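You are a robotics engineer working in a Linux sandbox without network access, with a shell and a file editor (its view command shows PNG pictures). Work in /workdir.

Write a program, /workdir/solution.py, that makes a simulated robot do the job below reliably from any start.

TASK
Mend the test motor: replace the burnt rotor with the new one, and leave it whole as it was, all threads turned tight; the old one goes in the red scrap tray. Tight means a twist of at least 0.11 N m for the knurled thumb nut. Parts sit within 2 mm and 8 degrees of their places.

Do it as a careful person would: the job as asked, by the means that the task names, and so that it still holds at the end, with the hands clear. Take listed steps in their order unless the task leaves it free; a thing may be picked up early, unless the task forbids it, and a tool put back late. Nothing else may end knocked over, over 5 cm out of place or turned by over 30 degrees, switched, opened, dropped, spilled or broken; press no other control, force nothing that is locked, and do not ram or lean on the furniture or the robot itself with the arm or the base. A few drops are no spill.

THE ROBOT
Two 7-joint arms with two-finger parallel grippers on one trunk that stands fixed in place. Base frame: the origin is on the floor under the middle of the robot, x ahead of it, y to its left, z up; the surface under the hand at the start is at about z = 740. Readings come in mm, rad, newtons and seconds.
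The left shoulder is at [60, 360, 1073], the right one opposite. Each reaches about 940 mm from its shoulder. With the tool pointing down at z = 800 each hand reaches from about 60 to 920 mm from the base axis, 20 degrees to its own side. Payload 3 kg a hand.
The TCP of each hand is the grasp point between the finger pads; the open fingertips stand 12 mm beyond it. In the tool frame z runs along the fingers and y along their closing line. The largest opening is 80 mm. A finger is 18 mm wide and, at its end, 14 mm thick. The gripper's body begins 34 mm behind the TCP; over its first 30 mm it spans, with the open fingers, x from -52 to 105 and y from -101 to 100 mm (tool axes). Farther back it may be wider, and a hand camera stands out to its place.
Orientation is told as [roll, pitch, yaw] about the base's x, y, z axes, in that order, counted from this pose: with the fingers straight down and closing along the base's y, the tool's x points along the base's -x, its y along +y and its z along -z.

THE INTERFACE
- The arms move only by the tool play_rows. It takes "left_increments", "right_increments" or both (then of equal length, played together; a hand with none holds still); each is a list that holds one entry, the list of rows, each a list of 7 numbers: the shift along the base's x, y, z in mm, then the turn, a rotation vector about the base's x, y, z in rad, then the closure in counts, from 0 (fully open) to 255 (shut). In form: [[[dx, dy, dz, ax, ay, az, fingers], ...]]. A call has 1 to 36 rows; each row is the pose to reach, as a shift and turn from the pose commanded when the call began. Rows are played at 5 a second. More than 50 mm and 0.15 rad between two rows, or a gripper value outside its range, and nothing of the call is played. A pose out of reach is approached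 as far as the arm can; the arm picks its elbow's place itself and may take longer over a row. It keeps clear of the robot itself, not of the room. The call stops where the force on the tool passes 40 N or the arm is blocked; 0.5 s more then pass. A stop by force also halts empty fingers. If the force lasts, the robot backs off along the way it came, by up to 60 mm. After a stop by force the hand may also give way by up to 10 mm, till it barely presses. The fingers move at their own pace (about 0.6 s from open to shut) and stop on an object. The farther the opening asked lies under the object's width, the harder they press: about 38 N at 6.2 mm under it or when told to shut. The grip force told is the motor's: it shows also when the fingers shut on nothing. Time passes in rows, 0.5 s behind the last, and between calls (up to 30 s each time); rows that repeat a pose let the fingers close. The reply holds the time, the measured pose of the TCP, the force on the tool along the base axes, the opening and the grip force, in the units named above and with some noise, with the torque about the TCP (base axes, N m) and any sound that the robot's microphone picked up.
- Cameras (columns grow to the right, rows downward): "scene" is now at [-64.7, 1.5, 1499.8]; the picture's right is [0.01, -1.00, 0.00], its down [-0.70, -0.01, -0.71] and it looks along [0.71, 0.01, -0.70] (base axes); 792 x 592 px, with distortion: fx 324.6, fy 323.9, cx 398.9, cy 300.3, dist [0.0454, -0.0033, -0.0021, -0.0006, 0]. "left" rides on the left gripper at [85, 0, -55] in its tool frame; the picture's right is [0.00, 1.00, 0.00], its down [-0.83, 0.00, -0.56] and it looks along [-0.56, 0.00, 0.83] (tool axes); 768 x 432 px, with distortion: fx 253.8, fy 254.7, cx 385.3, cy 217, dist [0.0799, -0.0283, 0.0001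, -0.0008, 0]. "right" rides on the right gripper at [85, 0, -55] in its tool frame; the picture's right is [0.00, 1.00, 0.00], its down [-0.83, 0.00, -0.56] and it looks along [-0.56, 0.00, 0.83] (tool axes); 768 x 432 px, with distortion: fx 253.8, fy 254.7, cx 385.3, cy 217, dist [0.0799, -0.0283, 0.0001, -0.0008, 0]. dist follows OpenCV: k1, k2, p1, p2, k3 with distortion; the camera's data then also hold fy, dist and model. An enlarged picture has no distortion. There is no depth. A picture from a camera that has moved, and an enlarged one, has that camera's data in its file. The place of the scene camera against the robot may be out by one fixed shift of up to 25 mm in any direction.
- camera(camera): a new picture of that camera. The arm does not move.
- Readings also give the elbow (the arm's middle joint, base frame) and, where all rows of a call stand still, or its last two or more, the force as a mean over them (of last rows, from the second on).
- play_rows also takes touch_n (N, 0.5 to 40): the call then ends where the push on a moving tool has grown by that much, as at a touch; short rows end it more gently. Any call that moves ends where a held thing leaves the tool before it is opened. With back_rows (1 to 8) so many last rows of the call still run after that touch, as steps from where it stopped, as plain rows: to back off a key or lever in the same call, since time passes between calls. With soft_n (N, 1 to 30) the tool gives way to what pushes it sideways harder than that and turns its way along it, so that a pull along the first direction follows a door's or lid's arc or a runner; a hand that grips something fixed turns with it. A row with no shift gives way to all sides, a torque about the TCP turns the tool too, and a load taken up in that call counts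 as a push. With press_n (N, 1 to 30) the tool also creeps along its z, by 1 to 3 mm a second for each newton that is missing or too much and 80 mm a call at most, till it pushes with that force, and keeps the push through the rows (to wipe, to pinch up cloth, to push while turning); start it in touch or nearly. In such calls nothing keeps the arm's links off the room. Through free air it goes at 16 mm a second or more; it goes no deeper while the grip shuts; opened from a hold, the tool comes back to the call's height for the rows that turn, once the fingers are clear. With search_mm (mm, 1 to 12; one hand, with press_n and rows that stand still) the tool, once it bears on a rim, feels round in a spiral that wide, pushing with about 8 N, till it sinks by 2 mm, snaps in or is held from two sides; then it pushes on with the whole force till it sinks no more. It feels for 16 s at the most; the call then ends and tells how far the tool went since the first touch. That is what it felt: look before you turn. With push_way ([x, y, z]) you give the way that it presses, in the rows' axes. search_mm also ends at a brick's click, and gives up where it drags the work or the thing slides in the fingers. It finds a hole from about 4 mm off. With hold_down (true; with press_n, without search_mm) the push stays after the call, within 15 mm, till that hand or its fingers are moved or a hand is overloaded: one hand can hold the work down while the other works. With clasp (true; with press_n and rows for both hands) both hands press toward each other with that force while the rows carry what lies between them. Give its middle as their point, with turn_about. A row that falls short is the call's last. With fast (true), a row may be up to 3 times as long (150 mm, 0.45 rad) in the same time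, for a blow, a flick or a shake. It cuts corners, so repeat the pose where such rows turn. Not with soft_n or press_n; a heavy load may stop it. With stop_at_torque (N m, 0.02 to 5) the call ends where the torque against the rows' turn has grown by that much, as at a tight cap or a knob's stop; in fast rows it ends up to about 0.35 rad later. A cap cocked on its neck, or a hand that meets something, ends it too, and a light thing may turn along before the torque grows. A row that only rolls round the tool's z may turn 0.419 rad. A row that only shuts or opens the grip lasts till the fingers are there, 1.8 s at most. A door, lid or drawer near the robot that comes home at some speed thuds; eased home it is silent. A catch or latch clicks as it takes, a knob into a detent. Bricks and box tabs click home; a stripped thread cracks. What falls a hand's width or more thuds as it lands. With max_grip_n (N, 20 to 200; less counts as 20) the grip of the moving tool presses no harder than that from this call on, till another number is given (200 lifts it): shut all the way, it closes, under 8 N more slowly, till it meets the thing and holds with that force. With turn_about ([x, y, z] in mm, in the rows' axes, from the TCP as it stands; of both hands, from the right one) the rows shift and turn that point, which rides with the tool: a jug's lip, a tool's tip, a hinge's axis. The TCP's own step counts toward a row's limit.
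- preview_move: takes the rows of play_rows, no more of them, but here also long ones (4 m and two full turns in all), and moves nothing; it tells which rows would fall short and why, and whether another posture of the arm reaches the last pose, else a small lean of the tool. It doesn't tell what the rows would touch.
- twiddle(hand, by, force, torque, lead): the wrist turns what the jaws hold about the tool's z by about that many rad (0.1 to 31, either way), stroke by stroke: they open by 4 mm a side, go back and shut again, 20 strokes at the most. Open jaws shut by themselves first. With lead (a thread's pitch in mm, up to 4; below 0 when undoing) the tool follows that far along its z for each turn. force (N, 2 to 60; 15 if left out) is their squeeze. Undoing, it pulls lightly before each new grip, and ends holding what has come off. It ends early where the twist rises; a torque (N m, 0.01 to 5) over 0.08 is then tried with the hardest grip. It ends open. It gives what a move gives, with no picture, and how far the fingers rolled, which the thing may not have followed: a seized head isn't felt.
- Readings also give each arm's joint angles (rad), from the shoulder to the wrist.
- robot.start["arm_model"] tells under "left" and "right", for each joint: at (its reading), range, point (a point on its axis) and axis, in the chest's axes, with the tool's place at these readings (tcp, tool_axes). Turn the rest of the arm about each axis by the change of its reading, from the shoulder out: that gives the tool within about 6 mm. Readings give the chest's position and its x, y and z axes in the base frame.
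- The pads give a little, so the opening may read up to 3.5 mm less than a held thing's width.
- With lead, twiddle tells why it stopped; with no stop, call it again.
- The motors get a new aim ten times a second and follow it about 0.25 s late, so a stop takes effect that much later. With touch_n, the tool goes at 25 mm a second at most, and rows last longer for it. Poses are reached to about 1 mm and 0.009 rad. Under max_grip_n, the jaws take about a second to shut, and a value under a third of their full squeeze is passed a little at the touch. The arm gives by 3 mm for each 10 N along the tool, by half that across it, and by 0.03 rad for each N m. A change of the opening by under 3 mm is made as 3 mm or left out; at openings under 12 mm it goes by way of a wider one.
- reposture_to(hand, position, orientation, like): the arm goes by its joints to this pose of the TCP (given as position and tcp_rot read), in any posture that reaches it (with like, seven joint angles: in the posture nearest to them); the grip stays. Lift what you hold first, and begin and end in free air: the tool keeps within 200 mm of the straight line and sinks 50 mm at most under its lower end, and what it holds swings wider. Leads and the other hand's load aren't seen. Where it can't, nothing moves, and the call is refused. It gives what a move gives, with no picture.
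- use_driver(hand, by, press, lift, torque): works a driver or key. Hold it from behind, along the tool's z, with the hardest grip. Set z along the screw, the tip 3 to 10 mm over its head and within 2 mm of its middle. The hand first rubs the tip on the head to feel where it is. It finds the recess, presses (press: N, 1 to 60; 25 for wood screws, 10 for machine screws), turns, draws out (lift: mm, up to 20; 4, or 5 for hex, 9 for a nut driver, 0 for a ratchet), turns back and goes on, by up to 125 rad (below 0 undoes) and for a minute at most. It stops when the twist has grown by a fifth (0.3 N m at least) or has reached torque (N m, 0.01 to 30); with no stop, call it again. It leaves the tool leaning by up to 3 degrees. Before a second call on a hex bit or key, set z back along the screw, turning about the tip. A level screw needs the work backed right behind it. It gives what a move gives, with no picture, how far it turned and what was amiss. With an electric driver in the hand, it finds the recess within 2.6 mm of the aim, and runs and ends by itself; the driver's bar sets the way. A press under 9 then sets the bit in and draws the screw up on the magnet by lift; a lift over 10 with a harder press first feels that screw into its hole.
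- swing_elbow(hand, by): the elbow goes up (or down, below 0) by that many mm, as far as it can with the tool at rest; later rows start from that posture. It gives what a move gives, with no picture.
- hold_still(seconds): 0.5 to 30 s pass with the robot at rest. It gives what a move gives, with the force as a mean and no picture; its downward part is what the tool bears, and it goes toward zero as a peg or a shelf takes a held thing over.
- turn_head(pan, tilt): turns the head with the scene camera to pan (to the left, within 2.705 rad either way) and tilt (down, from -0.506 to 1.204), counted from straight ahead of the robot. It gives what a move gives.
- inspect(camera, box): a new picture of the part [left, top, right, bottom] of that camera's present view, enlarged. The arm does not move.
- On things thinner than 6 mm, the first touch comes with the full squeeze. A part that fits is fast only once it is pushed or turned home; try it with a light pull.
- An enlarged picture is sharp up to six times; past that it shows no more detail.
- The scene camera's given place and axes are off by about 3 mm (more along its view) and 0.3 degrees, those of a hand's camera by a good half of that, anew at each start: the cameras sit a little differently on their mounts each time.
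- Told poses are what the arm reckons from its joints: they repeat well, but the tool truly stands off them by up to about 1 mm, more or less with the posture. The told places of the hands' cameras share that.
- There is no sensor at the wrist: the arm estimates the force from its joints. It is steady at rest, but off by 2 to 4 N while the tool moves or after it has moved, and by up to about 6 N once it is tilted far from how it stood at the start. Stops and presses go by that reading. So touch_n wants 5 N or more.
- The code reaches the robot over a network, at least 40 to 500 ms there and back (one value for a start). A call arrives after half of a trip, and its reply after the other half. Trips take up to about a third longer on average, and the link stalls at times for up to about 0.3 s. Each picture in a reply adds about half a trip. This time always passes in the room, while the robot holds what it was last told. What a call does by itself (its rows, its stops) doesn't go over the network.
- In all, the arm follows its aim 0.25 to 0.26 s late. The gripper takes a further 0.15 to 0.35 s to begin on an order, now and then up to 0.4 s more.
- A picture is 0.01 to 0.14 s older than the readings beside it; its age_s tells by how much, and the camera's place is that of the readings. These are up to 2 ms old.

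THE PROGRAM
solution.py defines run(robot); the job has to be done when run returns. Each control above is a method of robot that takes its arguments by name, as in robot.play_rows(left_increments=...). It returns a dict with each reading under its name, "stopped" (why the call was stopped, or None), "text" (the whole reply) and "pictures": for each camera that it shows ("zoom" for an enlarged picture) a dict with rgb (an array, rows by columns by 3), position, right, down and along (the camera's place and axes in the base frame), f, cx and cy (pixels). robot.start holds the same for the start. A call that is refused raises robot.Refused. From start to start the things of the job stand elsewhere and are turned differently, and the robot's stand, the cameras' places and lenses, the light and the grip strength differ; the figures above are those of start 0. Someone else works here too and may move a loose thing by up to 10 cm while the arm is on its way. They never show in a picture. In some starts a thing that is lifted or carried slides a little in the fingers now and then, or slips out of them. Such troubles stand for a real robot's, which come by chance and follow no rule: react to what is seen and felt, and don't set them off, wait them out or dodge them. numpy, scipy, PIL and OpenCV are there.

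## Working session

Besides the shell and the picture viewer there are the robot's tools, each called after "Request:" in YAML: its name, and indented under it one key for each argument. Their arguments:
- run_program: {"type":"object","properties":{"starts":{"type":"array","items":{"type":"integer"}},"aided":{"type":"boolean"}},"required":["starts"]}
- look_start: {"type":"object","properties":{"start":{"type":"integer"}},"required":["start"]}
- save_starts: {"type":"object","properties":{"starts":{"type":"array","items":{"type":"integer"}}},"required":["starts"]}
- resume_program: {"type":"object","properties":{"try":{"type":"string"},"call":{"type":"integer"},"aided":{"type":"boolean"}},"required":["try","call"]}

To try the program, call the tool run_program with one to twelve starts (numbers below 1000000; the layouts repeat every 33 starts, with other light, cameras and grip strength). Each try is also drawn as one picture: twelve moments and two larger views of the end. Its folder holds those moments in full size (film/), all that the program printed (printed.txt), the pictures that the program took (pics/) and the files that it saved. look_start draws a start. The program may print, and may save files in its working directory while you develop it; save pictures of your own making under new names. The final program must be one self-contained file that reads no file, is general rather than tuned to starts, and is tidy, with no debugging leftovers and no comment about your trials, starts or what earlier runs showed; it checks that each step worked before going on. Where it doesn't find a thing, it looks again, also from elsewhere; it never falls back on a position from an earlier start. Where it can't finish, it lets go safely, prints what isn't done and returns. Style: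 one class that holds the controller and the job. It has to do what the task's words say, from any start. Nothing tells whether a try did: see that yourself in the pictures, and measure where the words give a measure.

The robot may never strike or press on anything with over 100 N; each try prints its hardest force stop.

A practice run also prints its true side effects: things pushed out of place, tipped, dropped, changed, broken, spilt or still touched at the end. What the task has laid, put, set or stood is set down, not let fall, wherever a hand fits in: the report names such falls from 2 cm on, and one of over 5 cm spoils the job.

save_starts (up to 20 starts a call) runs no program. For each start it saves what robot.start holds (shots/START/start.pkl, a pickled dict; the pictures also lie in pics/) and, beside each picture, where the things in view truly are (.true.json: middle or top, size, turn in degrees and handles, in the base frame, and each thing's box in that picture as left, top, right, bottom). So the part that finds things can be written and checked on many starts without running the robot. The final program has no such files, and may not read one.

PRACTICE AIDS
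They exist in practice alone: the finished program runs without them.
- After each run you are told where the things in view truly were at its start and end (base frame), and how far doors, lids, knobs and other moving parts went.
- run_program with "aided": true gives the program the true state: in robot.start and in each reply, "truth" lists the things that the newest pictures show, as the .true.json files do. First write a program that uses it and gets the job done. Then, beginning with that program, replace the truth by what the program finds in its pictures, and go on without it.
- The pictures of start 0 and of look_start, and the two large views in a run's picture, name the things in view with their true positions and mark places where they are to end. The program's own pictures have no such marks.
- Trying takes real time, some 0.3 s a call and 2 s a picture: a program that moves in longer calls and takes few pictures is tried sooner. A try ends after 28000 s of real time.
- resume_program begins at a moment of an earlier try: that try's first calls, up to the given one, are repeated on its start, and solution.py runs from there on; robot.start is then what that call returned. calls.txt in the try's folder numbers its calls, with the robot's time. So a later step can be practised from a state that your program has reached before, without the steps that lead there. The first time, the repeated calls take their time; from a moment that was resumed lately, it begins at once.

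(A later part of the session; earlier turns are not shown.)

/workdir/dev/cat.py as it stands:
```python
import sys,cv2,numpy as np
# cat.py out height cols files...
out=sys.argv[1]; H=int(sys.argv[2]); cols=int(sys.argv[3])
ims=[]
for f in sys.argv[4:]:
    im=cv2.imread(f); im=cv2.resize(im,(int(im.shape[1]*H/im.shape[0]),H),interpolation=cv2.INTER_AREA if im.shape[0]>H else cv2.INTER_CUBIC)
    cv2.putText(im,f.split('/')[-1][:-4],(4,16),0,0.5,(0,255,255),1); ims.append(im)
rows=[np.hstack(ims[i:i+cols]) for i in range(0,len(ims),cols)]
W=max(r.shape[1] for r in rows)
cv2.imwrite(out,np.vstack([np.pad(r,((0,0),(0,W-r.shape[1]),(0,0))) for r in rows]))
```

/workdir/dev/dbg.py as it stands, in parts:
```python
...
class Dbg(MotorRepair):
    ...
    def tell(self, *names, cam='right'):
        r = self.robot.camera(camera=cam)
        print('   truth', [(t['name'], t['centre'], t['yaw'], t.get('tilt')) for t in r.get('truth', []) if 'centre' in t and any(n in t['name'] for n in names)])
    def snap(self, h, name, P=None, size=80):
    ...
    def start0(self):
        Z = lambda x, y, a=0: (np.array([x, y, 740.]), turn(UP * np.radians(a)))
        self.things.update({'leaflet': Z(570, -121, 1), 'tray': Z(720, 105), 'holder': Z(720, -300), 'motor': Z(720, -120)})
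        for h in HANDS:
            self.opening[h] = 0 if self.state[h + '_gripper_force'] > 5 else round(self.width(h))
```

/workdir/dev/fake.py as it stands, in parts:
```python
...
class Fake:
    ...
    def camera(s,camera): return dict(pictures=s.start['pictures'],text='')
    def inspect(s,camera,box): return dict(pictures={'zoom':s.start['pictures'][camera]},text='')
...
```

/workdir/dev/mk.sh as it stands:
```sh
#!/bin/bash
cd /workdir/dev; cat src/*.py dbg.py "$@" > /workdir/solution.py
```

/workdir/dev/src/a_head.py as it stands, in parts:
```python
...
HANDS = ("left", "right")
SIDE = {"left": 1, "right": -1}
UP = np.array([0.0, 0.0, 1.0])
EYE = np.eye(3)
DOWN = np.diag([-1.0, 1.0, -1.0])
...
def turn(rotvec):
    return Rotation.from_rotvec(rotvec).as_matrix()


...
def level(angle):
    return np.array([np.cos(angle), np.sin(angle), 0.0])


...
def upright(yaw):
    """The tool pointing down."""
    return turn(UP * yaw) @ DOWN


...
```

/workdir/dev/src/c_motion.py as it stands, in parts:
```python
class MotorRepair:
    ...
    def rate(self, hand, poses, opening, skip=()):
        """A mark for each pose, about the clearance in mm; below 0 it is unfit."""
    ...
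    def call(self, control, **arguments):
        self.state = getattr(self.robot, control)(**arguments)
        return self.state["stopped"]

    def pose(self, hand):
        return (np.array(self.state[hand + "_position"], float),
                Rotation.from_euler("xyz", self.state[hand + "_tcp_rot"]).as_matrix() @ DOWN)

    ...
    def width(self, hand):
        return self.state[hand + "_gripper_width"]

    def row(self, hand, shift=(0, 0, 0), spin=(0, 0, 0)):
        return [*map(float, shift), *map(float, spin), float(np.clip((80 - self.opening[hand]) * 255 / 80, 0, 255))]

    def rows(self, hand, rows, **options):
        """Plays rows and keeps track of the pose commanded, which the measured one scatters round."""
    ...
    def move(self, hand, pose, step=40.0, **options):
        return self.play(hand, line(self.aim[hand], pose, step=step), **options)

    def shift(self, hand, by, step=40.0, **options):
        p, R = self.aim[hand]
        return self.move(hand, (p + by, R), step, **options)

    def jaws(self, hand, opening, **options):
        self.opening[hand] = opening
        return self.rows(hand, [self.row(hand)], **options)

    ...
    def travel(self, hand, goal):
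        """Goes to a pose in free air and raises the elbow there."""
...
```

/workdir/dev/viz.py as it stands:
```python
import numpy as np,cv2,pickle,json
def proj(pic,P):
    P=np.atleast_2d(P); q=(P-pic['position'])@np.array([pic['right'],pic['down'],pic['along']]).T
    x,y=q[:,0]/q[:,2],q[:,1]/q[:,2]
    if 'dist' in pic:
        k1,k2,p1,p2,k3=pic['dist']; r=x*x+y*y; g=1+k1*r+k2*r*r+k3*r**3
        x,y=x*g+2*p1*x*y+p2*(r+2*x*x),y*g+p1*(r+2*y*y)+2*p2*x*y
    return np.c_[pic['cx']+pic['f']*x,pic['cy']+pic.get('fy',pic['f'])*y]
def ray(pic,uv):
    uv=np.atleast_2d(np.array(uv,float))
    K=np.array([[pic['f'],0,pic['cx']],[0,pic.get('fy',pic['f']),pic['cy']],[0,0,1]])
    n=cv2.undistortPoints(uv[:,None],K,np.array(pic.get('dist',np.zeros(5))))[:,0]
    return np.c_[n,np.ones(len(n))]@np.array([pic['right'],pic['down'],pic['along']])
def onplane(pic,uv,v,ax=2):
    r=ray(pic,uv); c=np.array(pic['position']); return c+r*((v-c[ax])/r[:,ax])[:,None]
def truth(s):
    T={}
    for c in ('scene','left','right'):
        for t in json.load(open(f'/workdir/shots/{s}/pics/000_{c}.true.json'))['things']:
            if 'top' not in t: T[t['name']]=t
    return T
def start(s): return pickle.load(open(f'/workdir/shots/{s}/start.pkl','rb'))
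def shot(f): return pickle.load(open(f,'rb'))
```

View /workdir/runs/012_start0/film.png

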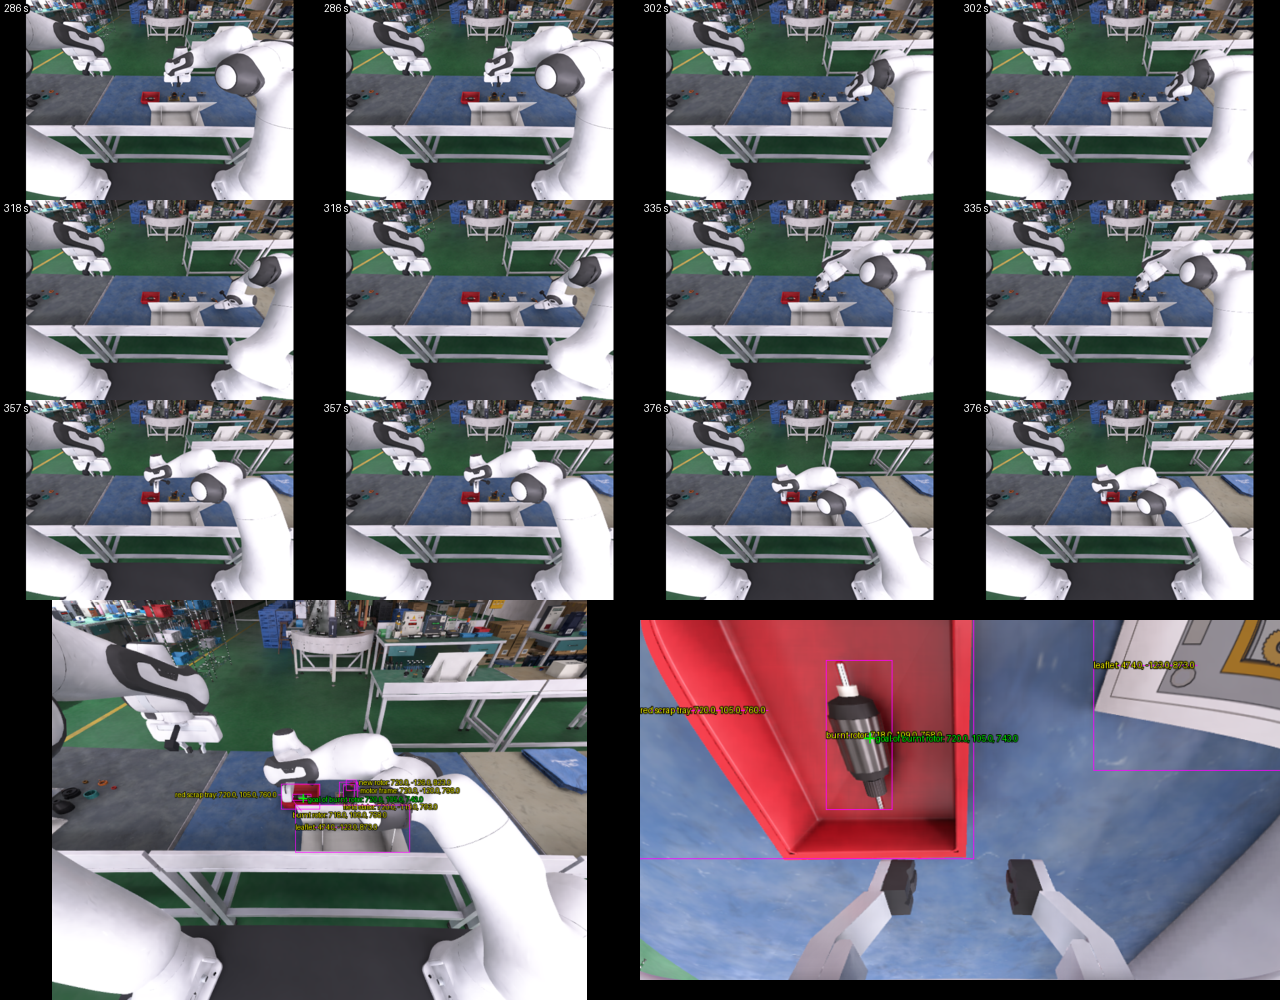

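```bash
cd /workdir; diff <(cut -d' ' -f1,2,4 runs/011_start0/calls.txt) <(cut -d' ' -f1,2,4 runs/012_start0/calls.txt) | head -20; ls runs/012_start0 runs/012_start0/pics; paste runs/011_start0/calls.txt runs/012_start0/calls.txt | sed -n 140,200p
```

```text
159,197c159,199
< 159 305.3 play_rows
< 160 306.4 play_rows
< 161 307.4 play_rows
< 162 307.5 camera
< 163 307.7 inspect
< 164 312.8 play_rows
< 165 316.3 play_rows
< 166 316.4 inspect
< 167 318.4 play_rows
< 168 319.7 play_rows
< 169 321.3 play_rows
< 170 321.5 inspect
< 171 321.7 camera
< 172 326.9 play_rows
< 173 331.7 play_rows
< 174 333.0 swing_elbow
< 175 333.2 inspect
< 176 333.4 camera
< 177 335.4 play_rows
runs/012_start0:
calls.txt
film
film.png
log.pkl
pics
printed.txt
solution.py

runs/012_start0/pics:
235_zoom.json
235_zoom.png
140 277.1 s swing_elbow	140 277.1 s swing_elbow
141 279.3 s play_rows	141 279.3 s play_rows
142 279.5 s inspect	142 279.5 s inspect
143 280.8 s play_rows	143 280.8 s play_rows
144 280.9 s inspect	144 280.9 s inspect
145 284.8 s play_rows	145 284.8 s play_rows
146 286.1 s swing_elbow	146 286.1 s swing_elbow
147 286.3 s inspect	147 286.3 s inspect
148 290.0 s play_rows	148 290.0 s play_rows
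149 290.9 s swing_elbow	149 290.9 s swing_elbow
150 291.1 s inspect	150 291.1 s inspect
151 293.0 s play_rows	151 293.0 s play_rows
152 294.1 s play_rows	152 294.1 s play_rows
153 296.0 s play_rows	153 296.0 s play_rows
154 296.1 s inspect	154 296.1 s inspect
155 296.3 s camera	155 296.3 s camera
156 301.5 s play_rows	156 301.5 s play_rows
157 302.5 s swing_elbow	157 302.5 s swing_elbow
158 303.7 s play_rows	158 303.7 s play_rows
159 305.3 s play_rows	159 304.9 s play_rows
160 306.4 s play_rows	160 306.0 s play_rows
161 307.4 s play_rows	161 307.1 s play_rows
162 307.5 s camera	162 307.2 s camera
163 307.7 s inspect	163 307.4 s inspect
164 312.8 s play_rows	164 312.5 s play_rows
165 316.3 s play_rows	165 315.9 s play_rows
166 316.4 s inspect	166 316.1 s inspect
167 318.4 s play_rows	167 318.1 s play_rows
168 319.7 s play_rows	168 319.3 s play_rows
169 321.3 s play_rows	169 321.0 s play_rows
170 321.5 s inspect	170 321.1 s inspect
171 321.7 s camera	171 321.4 s camera
172 326.9 s play_rows	172 326.4 s play_rows
173 331.7 s play_rows	173 331.0 s play_rows
174 333.0 s swing_elbow	174 332.4 s swing_elbow
175 333.2 s inspect	175 332.6 s inspect
176 333.4 s camera	176 332.9 s camera
177 335.4 s play_rows	177 334.8 s play_rows
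178 335.6 s inspect	178 335.1 s inspect
179 338.8 s play_rows	179 337.4 s play_rows
180 338.9 s camera	180 337.5 s camera
181 340.2 s play_rows	181 338.8 s play_rows
182 341.9 s play_rows	182 340.6 s play_rows
183 342.1 s camera	183 340.8 s camera
184 342.3 s inspect	184 341.0 s inspect
185 344.6 s play_rows	185 343.5 s play_rows
186 345.8 s swing_elbow	186 344.7 s swing_elbow
187 347.5 s play_rows	187 346.3 s play_rows
188 348.7 s play_rows	188 347.6 s play_rows
189 349.7 s play_rows	189 348.6 s play_rows
190 351.2 s play_rows	190 351.8 s play_rows
191 351.4 s inspect	191 352.0 s inspect
192 356.3 s play_rows	192 357.0 s play_rows
193 359.6 s play_rows	193 360.2 s play_rows
194 359.8 s inspect	194 360.4 s inspect
195 377.1 s play_rows	195 373.1 s play_rows
196 377.2 s camera	196 373.2 s camera
197 377.4 s inspect	197 373.4 s inspect
	198 374.4 s play_rows
	199 375.6 s play_rows
```

```bash
cd /workdir; cat > dev/e8.py <<'EOF'
def tilted(az,al):
    w=level(az); z=-w*np.sin(al)-UP*np.cos(al); x=w*np.cos(al)-UP*np.sin(al); return np.column_stack([x,np.cross(z,x),z])
def brief(j): print([x for x in j.state['text'].split('\n') if 'mean force' in x and 'right' in x or 'right_wrist_t' in x])
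def run(robot):
    j=Dbg(robot); j.start0(); h='right'
    j.opening[h]=40
    R=upright(np.pi/2); B=np.array([790.2,-400.4,772.])
    j.travel(h,(B+UP*40,R)); j.move(h,(B,R),step=8); j.jaws(h,0); j.shift(h,UP*30,step=10)
    j.held[h]=('bridge',np.zeros(3),R.T)
    C=np.array([719.8,-120.5,842.])
    j.travel(h,(C+UP*50,R)); j.snap(h,'b0',C+UP*30,110)
    if j.width(h)<20: return
    j.opening['left']=80
    j.travel('left',(np.array([720,-20,885.]),tilted(np.pi/2,np.radians(66))));  j.snap('left','b3',C+UP*35,80)
    for k,d in enumerate([(1.5,-1),(-1,2),(0,0)]):
        j.move(h,(C+[*d,17],R),step=8)
        if k==0: j.snap(h,'b1',C+UP*10,100); j.snap('left','b4',C+UP*8,60)
        j.rows(h,[j.row(h)]*3,press_n=8,search_mm=3); j.aim[h]=j.pose(h); brief(j); j.tell('bridge','rotor','frame')
        if k<2: j.shift(h,UP*18,step=5)
    j.jaws(h,40); j.held[h]=None; j.shift(h,UP*40); j.snap(h,'b2',C,100); j.snap('left','b5',C+UP*0,60)
    j.travel('left',(np.array([600,430,1080.]),DOWN))
    for k,(N,y) in enumerate((([801.2,-229.5,757.5],-153.4),([767.4,-210.1,757.5],-87.5))):
        N=np.array(N); j.opening[h]=30; R=upright(0)
        j.travel(h,(N+UP*30,R)); j.move(h,(N,R),step=8); j.jaws(h,0); j.shift(h,UP*20,step=10)
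        j.held[h]=('nut',np.array([0,0,4.]),R.T)
        C=np.array([719.8+1.2*k,y-1.2*k,859.])
        j.travel(h,(C+UP*25,R)); j.snap(h,'n%d'%k,C+UP*10,70)
        if j.width(h)<15: return
        j.move(h,(C+UP*8,R),step=8)
        j.rows(h,[j.row(h)]*3,press_n=5,search_mm=3); j.aim[h]=j.pose(h); brief(j); j.tell('nut','frame')
        j.held[h]=None
        for i in range(3):
            j.call('twiddle',hand=h,by=8 if i==0 else 31,lead=0.8,force=30,torque=0.2); j.aim[h]=j.pose(h); brief(j); j.tell('nut','frame','bridge')
            if j.state['stopped']: break
        j.opening[h]=30; j.shift(h,UP*30); j.snap(h,'m%d'%k,C,70)
EOF
dev/mk.sh e8.py; python dev/fake.py 0 009_start0 | cut -c1-200
```

```text
  3.1 play_ r [790.2, -400.4, 812.0] [0.0, 0.0, 1.571] F [0.1, 1.5, -0.4] w 40.0 0.1 q -0.095 -1.677 ['']
  5.0 play_ r [790.2, -400.4, 772.0] [0.0, 0.0, 1.571] F [0.1, 1.5, -0.4] w 40.0 0.1 q -0.09 -1.679 ['']
  5.9 play_ r [790.2, -400.4, 772.0] [0.0, 0.0, 1.571] F [0.1, 1.5, -0.4] w 0.0 0.1 q -0.09 -1.679 ['']
  7.4 play_ r [790.2, -400.4, 802.0] [0.0, 0.0, 1.571] F [0.1, 1.5, -0.4] w 0.0 0.1 q -0.094 -1.677 ['']
  10.5 play_ r [719.8, -120.5, 892.0] [0.0, 0.0, 1.571] F [0.1, 1.5, -0.4] w 0.0 0.1 q -0.05 -1.245 ['']
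```

Request:
resume_program:
  try: "009_start0"
  call: 69
  aided: true

```text
start 0: the program ran to its end; ended at 461 s after 53 calls; force stops 2, the hardest at 49 N; side effects: none; picture: runs/013_start0/film.png
truly, at the start (base frame, mm): motor frame middle [720.0, -120.0, 798.0], turned 90.0 degrees; field stator middle [720.0, -120.0, 793.0], turned 90.0 degrees; new rotor middle [621.0, -62.0, 754.0], turned 28.0 degrees; bearing bridge middle [720.0, -120.0, 827.0], turned 90.0 degrees; knurled thumb nut middle [720.0, -153.0, 848.0], turned 90.0 degrees; knurled thumb nut middle [720.0, -87.0, 848.0], turned 90.0 degrees; burnt rotor middle [720.0, -120.0, 798.0], turned 90.0 degrees; red scrap tray top [720.0, 105.0, 743.0], turned 90.0 degrees; rotor holder middle [720.0, -300.0, 748.0], turned 90.0 degrees; leaflet middle [474.0, -123.0, 873.0], turned 91.0 degrees; red scrap tray middle [720.0, 105.0, 760.0], turned 90.0 degrees
truly, at the end (base frame, mm): motor frame middle [720.0, -120.0, 798.0], turned 90.0 degrees; field stator middle [720.0, -120.0, 793.0], turned 90.0 degrees; new rotor middle [621.0, -62.0, 754.0], turned 28.0 degrees; bearing bridge middle [720.0, -121.0, 827.0], turned 90.0 degrees; knurled thumb nut middle [720.0, -153.0, 848.0], turned 40.0 degrees; knurled thumb nut middle [767.0, -209.0, 746.0], turned -161.0 degrees; burnt rotor middle [720.0, -120.0, 798.0], turned 90.0 degrees; red scrap tray top [720.0, 105.0, 743.0], turned 90.0 degrees; red scrap tray middle [720.0, 105.0, 760.0], turned 90.0 degrees; leaflet middle [474.0, -123.0, 873.0], turned 91.0 degrees; rotor holder middle [720.0, -300.0, 748.0], turned 90.0 degrees
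 ('knurled thumb nut', [720.0, -155.0, 853.0], 102.0, 1), ('knurled thumb nut', [767.0, -209.0, 746.0], -161.0, 0)]
  320.6 twidd r [721.6, -154.9, 862.5] [-0.005, 0.005, -1.718] F [1.2, 0.3, -0.7] w 26.9 0.0 q -0.389 1.819 ['fingers rolled: 7.994', 'strokes: 4']
['right_mean force: [0.9, 0.76, -0.64]', 'right_wrist_torque: [-0.01, 0.24, 0.1]']
   truth [('motor frame', [720.0, -121.0, 798.0], 90.0, 0), ('bearing bridge', [721.0, -121.0, 827.0], 90.0, 0), ('knurled thumb nut', [720.0, -154.0, 852.0], 6.0, 0), ('knurled thumb nut', [767.0, -209.0, 746.0], -161.0, 0)]
  382.0 twidd r [720.1, -154.9, 862.0] [-0.003, 0.01, -1.904] F [0.4, 1.1, 0.5] w 27.9 0.0 q -0.328 2.03 ['fingers rolled: 15.882', 'strokes: 6']
['right_mean force: [0.37, 1.08, 0.52]', 'right_wrist_torque: [0.0, 0.02, -0.02]']
   truth [('motor frame', [720.0, -120.0, 798.0], 90.0, 0), ('bearing bridge', [720.0, -121.0, 827.0], 89.0, 0), ('knurled thumb nut', [720.0, -153.0, 850.0], 176.0, 0), ('knurled thumb nut', [767.0, -209.0, 746.0], -161.0, 0)]
  451.1 twidd r [720.3, -154.9, 861.3] [0.016, 0.014, -0.212] F [0.4, 0.8, 0.1] w 27.7 0.0 q 0.009 0.494 ['fingers rolled: 14.853', 'strokes: 7', 'stopped: the twist at the wrist rose to the torque asked for']
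['right_mean force: [0.46, 0.86, 0.11]', 'right_wrist_torque: [-0.21, -0.16, -0.03]']
   truth [('motor frame', [720.0, -121.0, 798.0], 90.0, 0), ('bearing bridge', [719.0, -121.0, 827.0], 90.0, 1), ('knurled thumb nut', [720.0, -154.0, 848.0], 40.0, 0), ('knurled thumb nut', [767.0, -209.0, 746.0], -161.0, 0)]
  452.7 play_ r [720.3, -154.6, 891.8] [0.016, 0.014, -0.212] F [0.9, 1.6, 0.8] w 30.7 0.0 q 0.009 0.496 
  454.0 play_ r [733.2, -168.5, 866.8] [0.019, 0.015, -0.157] F [0.0, -0.2, 1.9] w 30.7 0.0 q 0.016 0.417 ['stopped in row 3 (right hand): the force on the tool passed its limit at 40 N (the readings are from after the stop); the commanded pose is now the me']
  455.7 play_ r [747.6, -172.2, 862.3] [0.051, -0.002, -0.114] F [1.3, 0.5, -0.1] w 30.7 0.0 q 0.037 0.351 ['stopped in row 6 (right hand): the force on the tool passed its limit at 49 N (the readings are from after the stop); the commanded pose is now the me']
  457.0 play_ r [748.8, -172.7, 864.6] [0.047, -0.009, -0.113] F [0.3, 0.1, 0.7] w 0.0 29.6 q 0.033 0.353 
  458.3 play_ r [748.5, -172.9, 884.9] [0.047, -0.009, -0.113] F [0.2, 1.0, 0.5] w 0.0 29.9 q 0.033 0.354 
  460.3 play_ r [720.7, -89.4, 884.5] [-0.007, 0.003, 0.0] F [0.7, 1.2, -0.9] w 0.0 29.2 q 0.045 0.414
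```

```bash
cd /workdir; cut -c1-260 runs/013_start0/printed.txt | sed -n 1,42p; cd runs/013_start0; python ../../dev/cat.py /tmp/m.png 330 3 b0.png b3.png b1.png b4.png b2.png b5.png n0.png m0.png
```

```text
  201.2 play_ r [790.9, -400.5, 813.0] [-0.002, -0.002, 1.574] F [0.0, 0.1, 0.0] w 39.9 0.1 q -0.101 -1.684 
  203.0 play_ r [790.7, -400.4, 771.9] [-0.003, -0.002, 1.571] F [0.3, 1.2, 0.6] w 39.9 0.1 q -0.091 -1.681 
  204.3 play_ r [790.7, -400.5, 771.8] [-0.005, -0.002, 1.571] F [0.6, 1.5, 0.8] w 23.7 37.7 q -0.091 -1.682 
  205.8 play_ r [790.5, -400.8, 801.0] [-0.003, -0.002, 1.571] F [0.3, 0.5, -1.3] w 23.7 38.1 q -0.091 -1.679 
  208.8 play_ r [719.8, -120.2, 892.4] [0.0, -0.004, 1.571] F [0.7, -0.3, -0.4] w 23.7 38.2 q -0.063 -1.253 
  213.7 play_ l [719.8, -19.8, 884.9] [0.002, -1.15, -1.573] F [-0.7, 0.2, 1.1] w 80.0 0.1 q 0.382 -2.187 
  215.0 swing l [719.8, -20.1, 885.3] [0.0, -1.152, -1.569] F [-1.1, -1.9, -0.6] w 80.0 0.0 q 0.157 -2.215 ['left hand out of reach, approached as far as the arm can: row 1']
  216.8 play_ r [721.8, -121.9, 859.3] [0.0, -0.004, 1.571] F [0.2, 1.1, -0.4] w 23.7 37.8 q -0.056 -1.257 
  235.3 play_ r [721.1, -123.0, 844.5] [-0.004, -0.005, 1.597] F [-0.2, 5.6, 5.3] w 23.7 38.0 q -0.026 -1.271 ['the right tool went since the first touch: [-0.6, -1.3, 0.1]']
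['right_mean force: [-0.6, 0.4, 7.52]', 'right_wrist_torque: [0.05, 0.05, 0.0]']
   truth [('motor frame', [720.0, -121.0, 798.0], 90.0, 0), ('new rotor', [621.0, -62.0, 754.0], 28.0, 90), ('bearing bridge', [720.0, -122.0, 827.0], 92.0, 0), ('burnt rotor', [720.0, -121.0, 799.0], 90.0, 1), ('rotor holder', [720.0, -300.0, 748.0], 90.0, 0)
  237.0 play_ r [720.8, -126.7, 857.9] [0.0, 0.002, 1.578] F [-0.1, 2.2, -0.2] w 23.7 37.8 q -0.033 -1.253 
  238.1 play_ r [718.4, -118.3, 859.0] [0.0, 0.002, 1.569] F [0.1, -0.2, -0.1] w 23.7 37.8 q -0.033 -1.232 
  243.7 play_ r [720.2, -121.0, 844.5] [0.002, -0.002, 1.569] F [0.3, 0.2, 0.5] w 23.7 38.4 q -0.024 -1.236 ['the right tool went since the first touch: [0.9, -2.9, -13.7]', 'stopped in row 3 (right hand): it sank and bears again, or is held from two sides; th
['right_mean force: [-0.25, 0.39, 6.35]', 'right_wrist_torque: [-0.07, 0.07, 0.16]']
   truth [('motor frame', [720.0, -120.0, 798.0], 90.0, 0), ('new rotor', [621.0, -62.0, 754.0], 28.0, 90), ('bearing bridge', [720.0, -120.0, 827.0], 90.0, 0), ('burnt rotor', [720.0, -120.0, 798.0], 90.0, 0), ('rotor holder', [720.0, -300.0, 748.0], 90.0, 0)
  245.4 play_ r [720.1, -121.2, 862.2] [0.002, -0.002, 1.569] F [0.4, 1.2, 0.4] w 23.7 37.9 q -0.023 -1.236 
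  246.2 play_ r [720.4, -120.2, 858.4] [0.0, -0.002, 1.569] F [0.8, 0.7, 0.5] w 23.7 38.1 q -0.023 -1.234 
  251.2 play_ r [721.4, -122.6, 844.5] [0.002, -0.004, 1.569] F [-0.3, 0.8, 1.2] w 23.7 37.9 q -0.017 -1.236 ['the right tool went since the first touch: [0.2, -2.6, -13.7]', 'stopped in row 3 (right hand): it sank and bears again, or is held from two sides; t
['right_mean force: [-0.31, 0.55, 6.27]', 'right_wrist_torque: [-0.18, 0.07, 0.22]']
   truth [('motor frame', [720.0, -121.0, 798.0], 90.0, 0), ('new rotor', [621.0, -62.0, 754.0], 28.0, 90), ('bearing bridge', [721.0, -121.0, 827.0], 90.0, 0), ('burnt rotor', [721.0, -121.0, 798.0], 90.0, 0), ('rotor holder', [720.0, -300.0, 748.0], 90.0, 0)
  252.7 play_ r [721.4, -122.6, 844.5] [0.002, -0.004, 1.569] F [0.0, 0.7, 0.4] w 39.7 0.1 q -0.017 -1.236 
  253.8 play_ r [721.1, -122.5, 884.3] [0.002, -0.004, 1.569] F [-0.1, 0.7, -0.1] w 39.7 0.0 q -0.014 -1.232 
  258.9 play_ l [600.2, 429.9, 1079.4] [0.0, 0.0, 0.004] F [-1.5, 0.4, -1.1] w 80.0 0.1 q -0.374 -0.122 
  259.9 swing l [599.9, 429.9, 1080.1] [0.0, 0.0, 0.0] F [-2.0, -0.4, -0.1] w 80.0 0.0 q -0.374 -0.124 ['left hand out of reach, approached as far as the arm can: row 1']
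  264.1 play_ r [800.9, -230.0, 786.2] [0.0, 0.004, 0.002] F [0.3, 1.3, -0.6] w 29.6 0.2 q -0.274 0.035 
  265.1 swing r [801.8, -229.7, 787.3] [0.0, 0.002, 0.002] F [0.3, 1.1, 0.1] w 29.6 0.0 q -0.274 0.035 ['right hand out of reach, approached as far as the arm can: row 1']
  266.5 play_ r [801.6, -229.1, 758.2] [0.0, 0.002, 0.002] F [0.5, 0.4, 0.9] w 29.6 0.0 q -0.262 0.038 
  267.8 play_ r [801.4, -229.2, 757.9] [0.0, 0.002, 0.002] F [0.7, 0.6, 0.3] w 16.8 37.9 q -0.262 0.038 
  269.0 play_ r [801.7, -229.1, 777.6] [0.0, 0.004, 0.002] F [-0.9, 0.0, -0.1] w 16.8 38.3 q -0.265 0.038 
  271.1 play_ r [719.7, -153.6, 884.1] [0.0, 0.002, 0.004] F [0.3, 0.7, -0.7] w 16.8 37.4 q -0.316 0.154 
  272.1 swing r [719.7, -153.6, 884.1] [0.0, 0.002, 0.002] F [0.3, 0.7, -0.7] w 16.8 37.5 q -0.316 0.155 ['right hand out of reach, approached as far as the arm can: row 1']
  273.6 play_ r [719.7, -154.1, 867.2] [0.0, 0.002, 0.002] F [0.8, 0.5, 0.8] w 16.8 38.2 q -0.307 0.15 
  291.0 play_ r [720.8, -155.9, 863.0] [0.009, 0.0, -0.017] F [-1.8, 4.1, 3.9] w 16.8 38.4 q -0.284 0.168 ['the right tool went since the first touch: [0.6, -1.7, -1.0]']
['right_mean force: [0.61, 1.22, 5.21]', 'right_wrist_torque: [-0.03, -0.22, 0.14]']
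   truth [('motor frame', [720.0, -121.0, 798.0], 90.0, 1), ('knurled thumb nut', [720.0, -155.0, 853.0], 102.0, 1), ('knurled thumb nut', [767.0, -209.0, 746.0], -161.0, 0)]
  320.6 twidd r [721.6, -154.9, 862.5] [-0.005, 0.005, -1.718] F [1.2, 0.3, -0.7] w 26.9 0.0 q -0.389 1.819 ['fingers rolled: 7.994', 'strokes: 4']
['right_mean force: [0.9, 0.76, -0.64]', 'right_wrist_torque: [-0.01, 0.24, 0.1]']
   truth [('motor frame', [720.0, -121.0, 798.0], 90.0, 0), ('bearing bridge', [721.0, -121.0, 827.0], 90.0, 0), ('knurled thumb nut', [720.0, -154.0, 852.0], 6.0, 0), ('knurled thumb nut', [767.0, -209.0, 746.0], -161.0, 0)]
  382.0 twidd r [720.1, -154.9, 862.0] [-0.003, 0.01, -1.904] F [0.4, 1.1, 0.5] w 27.9 0.0 q -0.328 2.03 ['fingers rolled: 15.882', 'strokes: 6']
['right_mean force: [0.37, 1.08, 0.52]', 'right_wrist_torque: [0.0, 0.02, -0.02]']
   truth [('motor frame', [720.0, -120.0, 798.0], 90.0, 0), ('bearing bridge', [720.0, -121.0, 827.0], 89.0, 0), ('knurled thumb nut', [720.0, -153.0, 850.0], 176.0, 0), ('knurled thumb nut', [767.0, -209.0, 746.0], -161.0, 0)]
```

View /tmp/m.png

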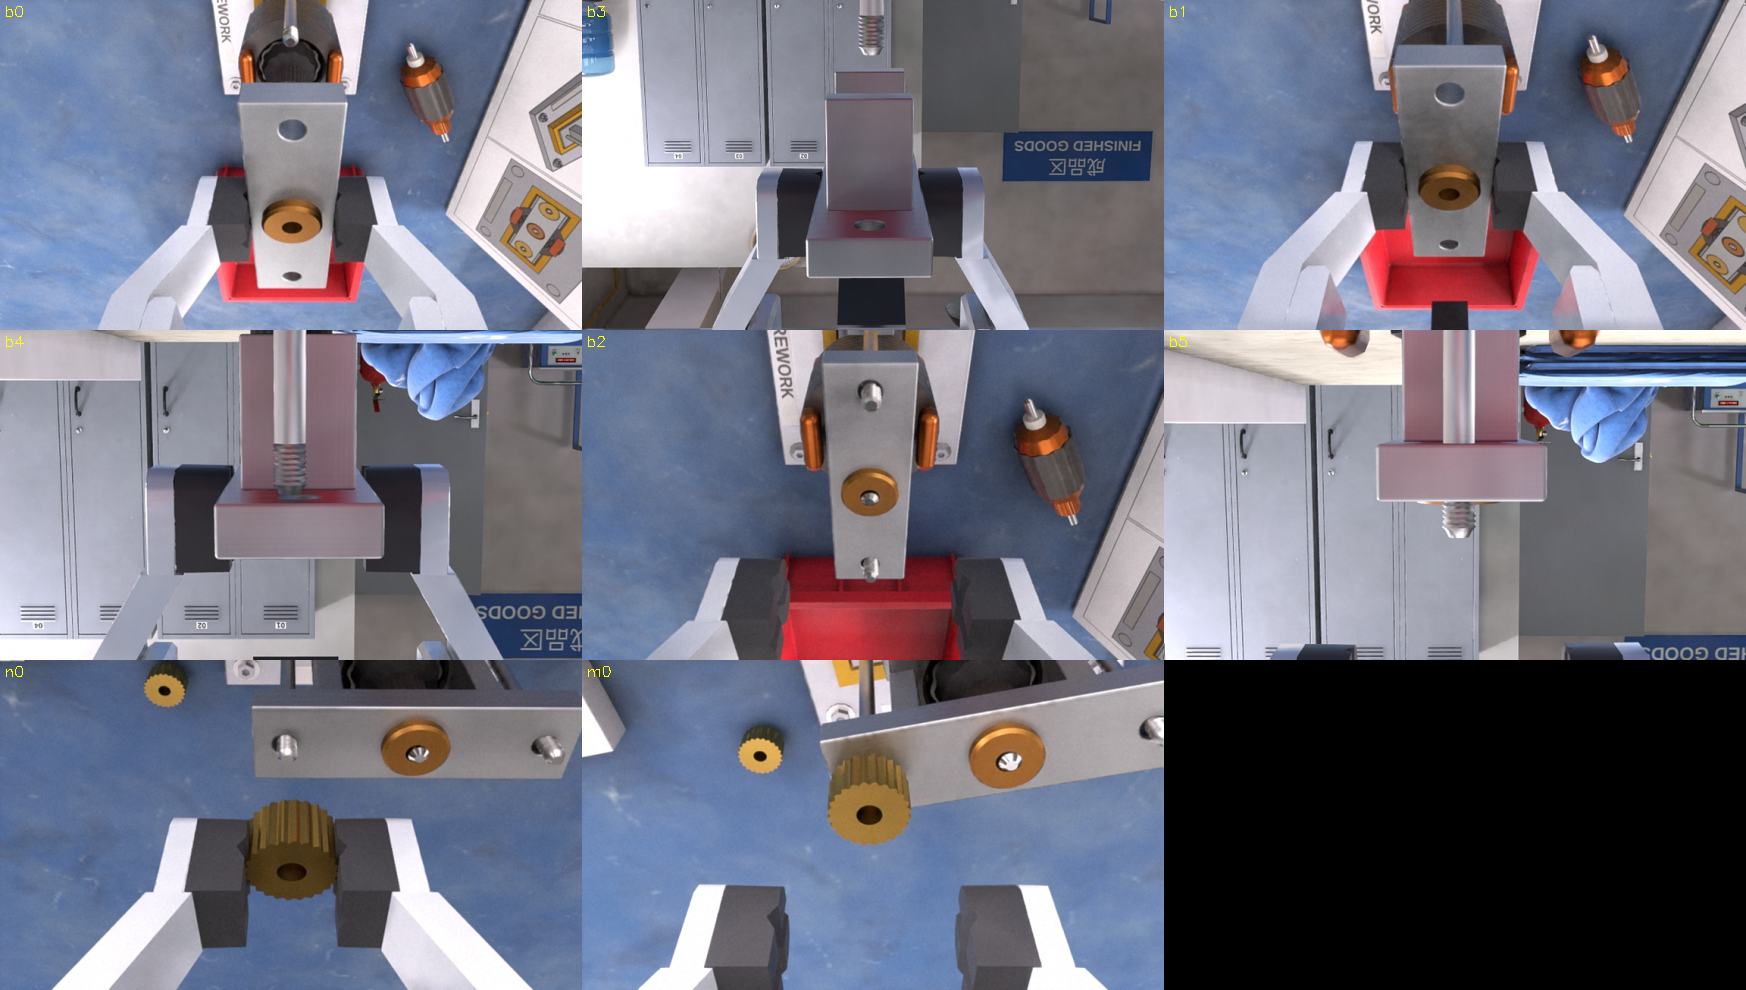

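```bash
cd /workdir; cat > dev/e9.py <<'EOF'
def tilted(az,al):
    w=level(az); z=-w*np.sin(al)-UP*np.cos(al); x=w*np.cos(al)-UP*np.sin(al); return np.column_stack([x,np.cross(z,x),z])
def run(robot):
    j=Dbg(robot); j.verbose=False; T={}
    def keep(name,h,r):
        p=r['pictures'].get(h) or r['pictures']['zoom']; p=dict(p); cv2.imwrite(name+'.png',p.pop('rgb')[:,:,::-1])
        pickle.dump(dict(pic=p,hand=h,last={k:v for k,v in j.state.items() if k!='pictures'},truth=r.get('truth')),open(name+'.pkl','wb'))
        for t in r.get('truth') or []:
            if 'centre' in t: T[t['name']]=t
    for t in robot.start.get('truth') or []:
        if 'centre' in t: T[t['name']]=t
    for h in HANDS: j.opening[h]=60; j.move(h,(np.append(j.aim[h][0][:2],1080),DOWN))
    for h in sorted(HANDS,key=lambda h:SIDE[h]*j.aim[h][0][1]): j.move(h,(np.array([650,SIDE[h]*170,1080.]),DOWN))
    for h in HANDS:
        keep('s'+h[0],h,robot.camera(camera=h))
        keep('f'+h[0],h,robot.inspect(camera=h,box=[257,240,513,384]))
    if 'leaflet' not in T: return
    def pr(n): t=T[n]; return np.array([*t['centre'][:2],740.]),turn(UP*np.radians(t['yaw']-90))
    p,R=pr('leaflet'); j.things['leaflet']=(p+R@[96,0,0],R)
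    j.things['tray']=pr('red scrap tray'); j.things['motor']=pr('motor frame'); m=j.things['motor'][0]
    j.things['bridge']=(m+UP*102,EYE); j.things['a nut']=(m+[0,33,115],EYE); j.things['b nut']=(m+[0,-33,115],EYE)
    h='right' if m[1]<0 else 'left'; o=HANDS[h=='left']
    j.move(o,(np.array([600,SIDE[o]*440,1080.]),DOWN))
    def zoom(name,P,size):
        t,R=j.pose(h); c=t+R@[85,0,-55.]; A=R@np.array([[0,1,0],[-.8266,0,-.5627],[-.5627,0,.8266]]).T
        q=A.T@(P-c); x=q[:2]/q[2]; x=x*(1+.08*(x@x)-.028*(x@x)**2); u,v=254*x+[385,217]; r=254*size/2/q[2]
        keep(name,h,robot.inspect(camera=h,box=[float(b) for b in (max(0,u-r),max(0,v-r),min(768,u+r),min(432,v+r))]))
    for k,yaw in enumerate((0.5*SIDE[h],-1.4*SIDE[h])):
        j.travel(h,(m+UP*160,upright(yaw))); zoom('m%d'%k,m+UP*95,110)
    n=np.array(T['new rotor']['centre'])
    P=[(n+UP*z+level(a)*d,tilted(a,al)) for z in (70,120,170) for a in np.arange(0,6.28,.52) for al,d in ((0,0),(.3,20),(-.3,-20))]
    r=j.rate(h,P,60); r=np.minimum(r,15)-np.array([p[2] for p,_ in P])/20
    j.travel(h,P[r.argmax()]); zoom('r',n,130); keep('w',h,robot.camera(camera=h))
EOF
dev/mk.sh e9.py; python dev/fake.py 0 | cut -c1-200 | tail -3; python - <<'EOF'
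import sys; sys.path.insert(0,'/workdir/dev')
import viz
for s in range(33): d=viz.start(s); print(s,d['left_position'],d['right_position'],d['left_tcp_rot'],d['left_joint angles'][2],d['right_joint angles'][2], d['chest position'])
print({k:v for k,v in d['pictures']['left'].items() if k!='rgb'})
EOF
```

```text
  2.0 play_ r [623.7, -304.3, 1080.0] [0.0, 0.0, 0.0] F [0.0, 0.0, 0.0] w 60.0 0.1 q 0.011 0.099 ['']
  3.3 play_ l [650.0, 170.0, 1080.0] [0.0, 0.0, 0.0] F [0.0, 0.0, 0.0] w 60.0 0.1 q 0.04 0.318 ['']
  4.8 play_ r [650.0, -170.0, 1080.0] [0.0, 0.0, 0.0] F [0.0, 0.0, 0.0] w 60.0 0.1 q 0.108 0.328 ['']
0 [560.9, 143.7, 1107.9] [623.7, -304.3, 1038.9] [0.0, 0.0, -0.002] 0.084 0.01 [0.1, 0.2, 1073.2]
1 [541.2, 220.8, 1034.0] [475.9, -201.3, 1047.1] [0.0, 0.0, -0.001] 0.103 0.152 [0.1, -0.1, 1073.0]
2 [568.4, 182.5, 1104.6] [534.2, -252.3, 1104.7] [0.0, 0.0, 0.0] 0.093 0.11 [0.1, 0.1, 1072.7]
3 [588.7, 294.4, 1021.1] [636.9, -173.6, 1047.0] [0.0, 0.0, 0.0] 0.035 0.082 [0.1, -0.1, 1072.9]
4 [626.0, 295.3, 1087.2] [507.9, -260.6, 1072.3] [0.0, -0.002, -0.002] 0.059 0.094 [0.0, 0.0, 1073.1]
5 [550.6, 300.3, 1014.4] [644.6, -221.1, 1114.7] [0.0, -0.002, 0.0] 0.054 0.084 [-0.1, 0.2, 1072.9]
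6 [570.3, 315.7, 1011.4] [492.2, -163.6, 1023.6] [0.0, 0.0, 0.0] 0.01 0.103 [0.1, -0.1, 1072.8]
7 [545.5, 324.5, 1089.3] [586.0, -187.0, 1119.0] [0.0, 0.0, 0.0] 0.077 0.075 [0.2, -0.0, 1072.9]
8 [570.0, 328.7, 1038.0] [629.5, -256.8, 1012.8] [0.0, 0.0, 0.0] 0.038 0.086 [-0.1, 0.0, 1072.9]
9 [599.4, 177.0, 1062.7] [499.3, -258.0, 1040.4] [0.0, 0.0, 0.0] 0.115 0.126 [0.1, -0.1, 1072.9]
10 [576.6, 331.2, 1076.0] [517.5, -243.0, 1061.4] [0.0, 0.0, 0.0] 0.056 0.12 [-0.1, 0.1, 1073.0]
11 [515.1, 233.4, 1066.5] [437.5, -275.3, 1098.4] [0.0, 0.0, 0.0] 0.106 0.103 [0.0, -0.1, 1073.0]
12 [560.2, 140.0, 1072.4] [511.9, -261.8, 1031.2] [0.0, -0.002, 0.002] 0.093 0.112 [-0.1, 0.1, 1073.2]
13 [609.6, 170.1, 1098.9] [636.1, -249.6, 1086.1] [0.0, 0.0, 0.0] 0.115 0.087 [-0.0, 0.1, 1073.1]
14 [560.1, 341.9, 1072.7] [648.7, -151.4, 1096.4] [0.0, 0.002, 0.0] 0.066 0.07 [-0.1, 0.2, 1073.1]
15 [534.3, 348.1, 1059.3] [632.0, -190.2, 1103.1] [0.0, 0.002, 0.0] 0.012 0.096 [0.2, 0.2, 1072.9]
16 [613.8, 251.2, 1052.7] [520.9, -159.6, 1099.7] [0.0, 0.0, 0.0] 0.077 0.096 [-0.1, -0.1, 1072.9]
17 [634.7, 126.6, 1073.6] [563.6, -356.0, 1099.0] [-0.002, 0.0, 0.0] 0.082 0.014 [-0.2, 0.1, 1073.1]
18 [599.2, 249.8, 1119.2] [601.0, -232.7, 1113.0] [0.002, 0.0, -0.002] 0.124 0.084 [0.0, 0.1, 1072.9]
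19 [518.3, 335.3, 1032.7] [624.0, -222.1, 1064.2] [0.0, 0.0, 0.0] 0.028 0.082 [0.2, 0.1, 1073.1]
20 [655.3, 179.8, 1069.5] [593.9, -292.9, 1097.4] [-0.002, 0.002, -0.002] 0.073 0.042 [0.0, 0.1, 1073.1]
21 [523.7, 180.5, 1066.4] [485.0, -341.2, 1065.9] [0.002, 0.002, -0.002] 0.086 0.005 [0.0, 0.1, 1072.9]
22 [576.1, 381.3, 1032.0] [590.9, -176.3, 1029.0] [0.0, 0.0, 0.0] -0.003 0.093 [0.0, -0.1, 1073.0]
23 [462.7, 242.1, 1010.9] [528.2, -176.4, 1103.4] [-0.002, 0.0, 0.0] 0.131 0.091 [0.1, 0.0, 1072.9]
24 [429.2, 226.9, 1013.5] [582.9, -221.7, 1045.0] [0.0, 0.0, 0.002] 0.082 0.075 [0.0, -0.1, 1073.1]
25 [582.6, 202.3, 1044.0] [565.1, -258.3, 1108.8] [0.0, 0.0, 0.0] 0.084 0.086 [-0.2, 0.0, 1073.2]
26 [624.2, 187.7, 1025.0] [545.9, -232.9, 1097.1] [0.0, 0.0, 0.0] 0.101 0.087 [0.0, -0.0, 1073.1]
27 [612.2, 201.1, 1039.9] [556.1, -303.3, 1043.7] [0.0, 0.0, 0.0] 0.089 0.054 [0.0, 0.1, 1073.1]
28 [668.0, 151.0, 1075.8] [526.3, -251.2, 1028.8] [0.0, -0.002, 0.0] 0.115 0.094 [0.1, -0.2, 1073.1]
29 [680.9, 119.5, 1029.1] [492.8, -369.0, 1117.7] [0.0, 0.0, 0.0] 0.066 0.002 [-0.0, 0.1, 1073.0]
30 [603.8, 209.5, 1053.1] [521.9, -173.5, 1054.9] [0.0, 0.0, 0.0] 0.079 0.101 [0.0, -0.1, 1073.2]
31 [549.4, 234.4, 1011.9] [651.6, -243.1, 1107.4] [0.0, -0.002, -0.002] 0.129 0.082 [0.0, -0.1, 1073.0]
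32 [487.3, 214.2, 1085.8] [618.0, -204.0, 1107.5] [0.0, 0.0, -0.002] 0.145 0.084 [-0.2, 0.0, 1073.0]
{'position': array([ 402.6,  214. , 1141.6]), 'right': array([0.0017, 1.    , 0.0014]), 'down': array([ 0.8278, -0.0022,  0.561 ]), 'along': array([ 5.610e-01,  2.000e-04, -8.278e-01]), 'f': 253.8, 'cx': 385.3, 'cy': 217.0, 'fy': 254.7, 'dist': array([ 0.0799, -0.0283,  0.0001, -0.0008,  0.    ]), 'model': 'radial', 'age_s': 0.015}
```

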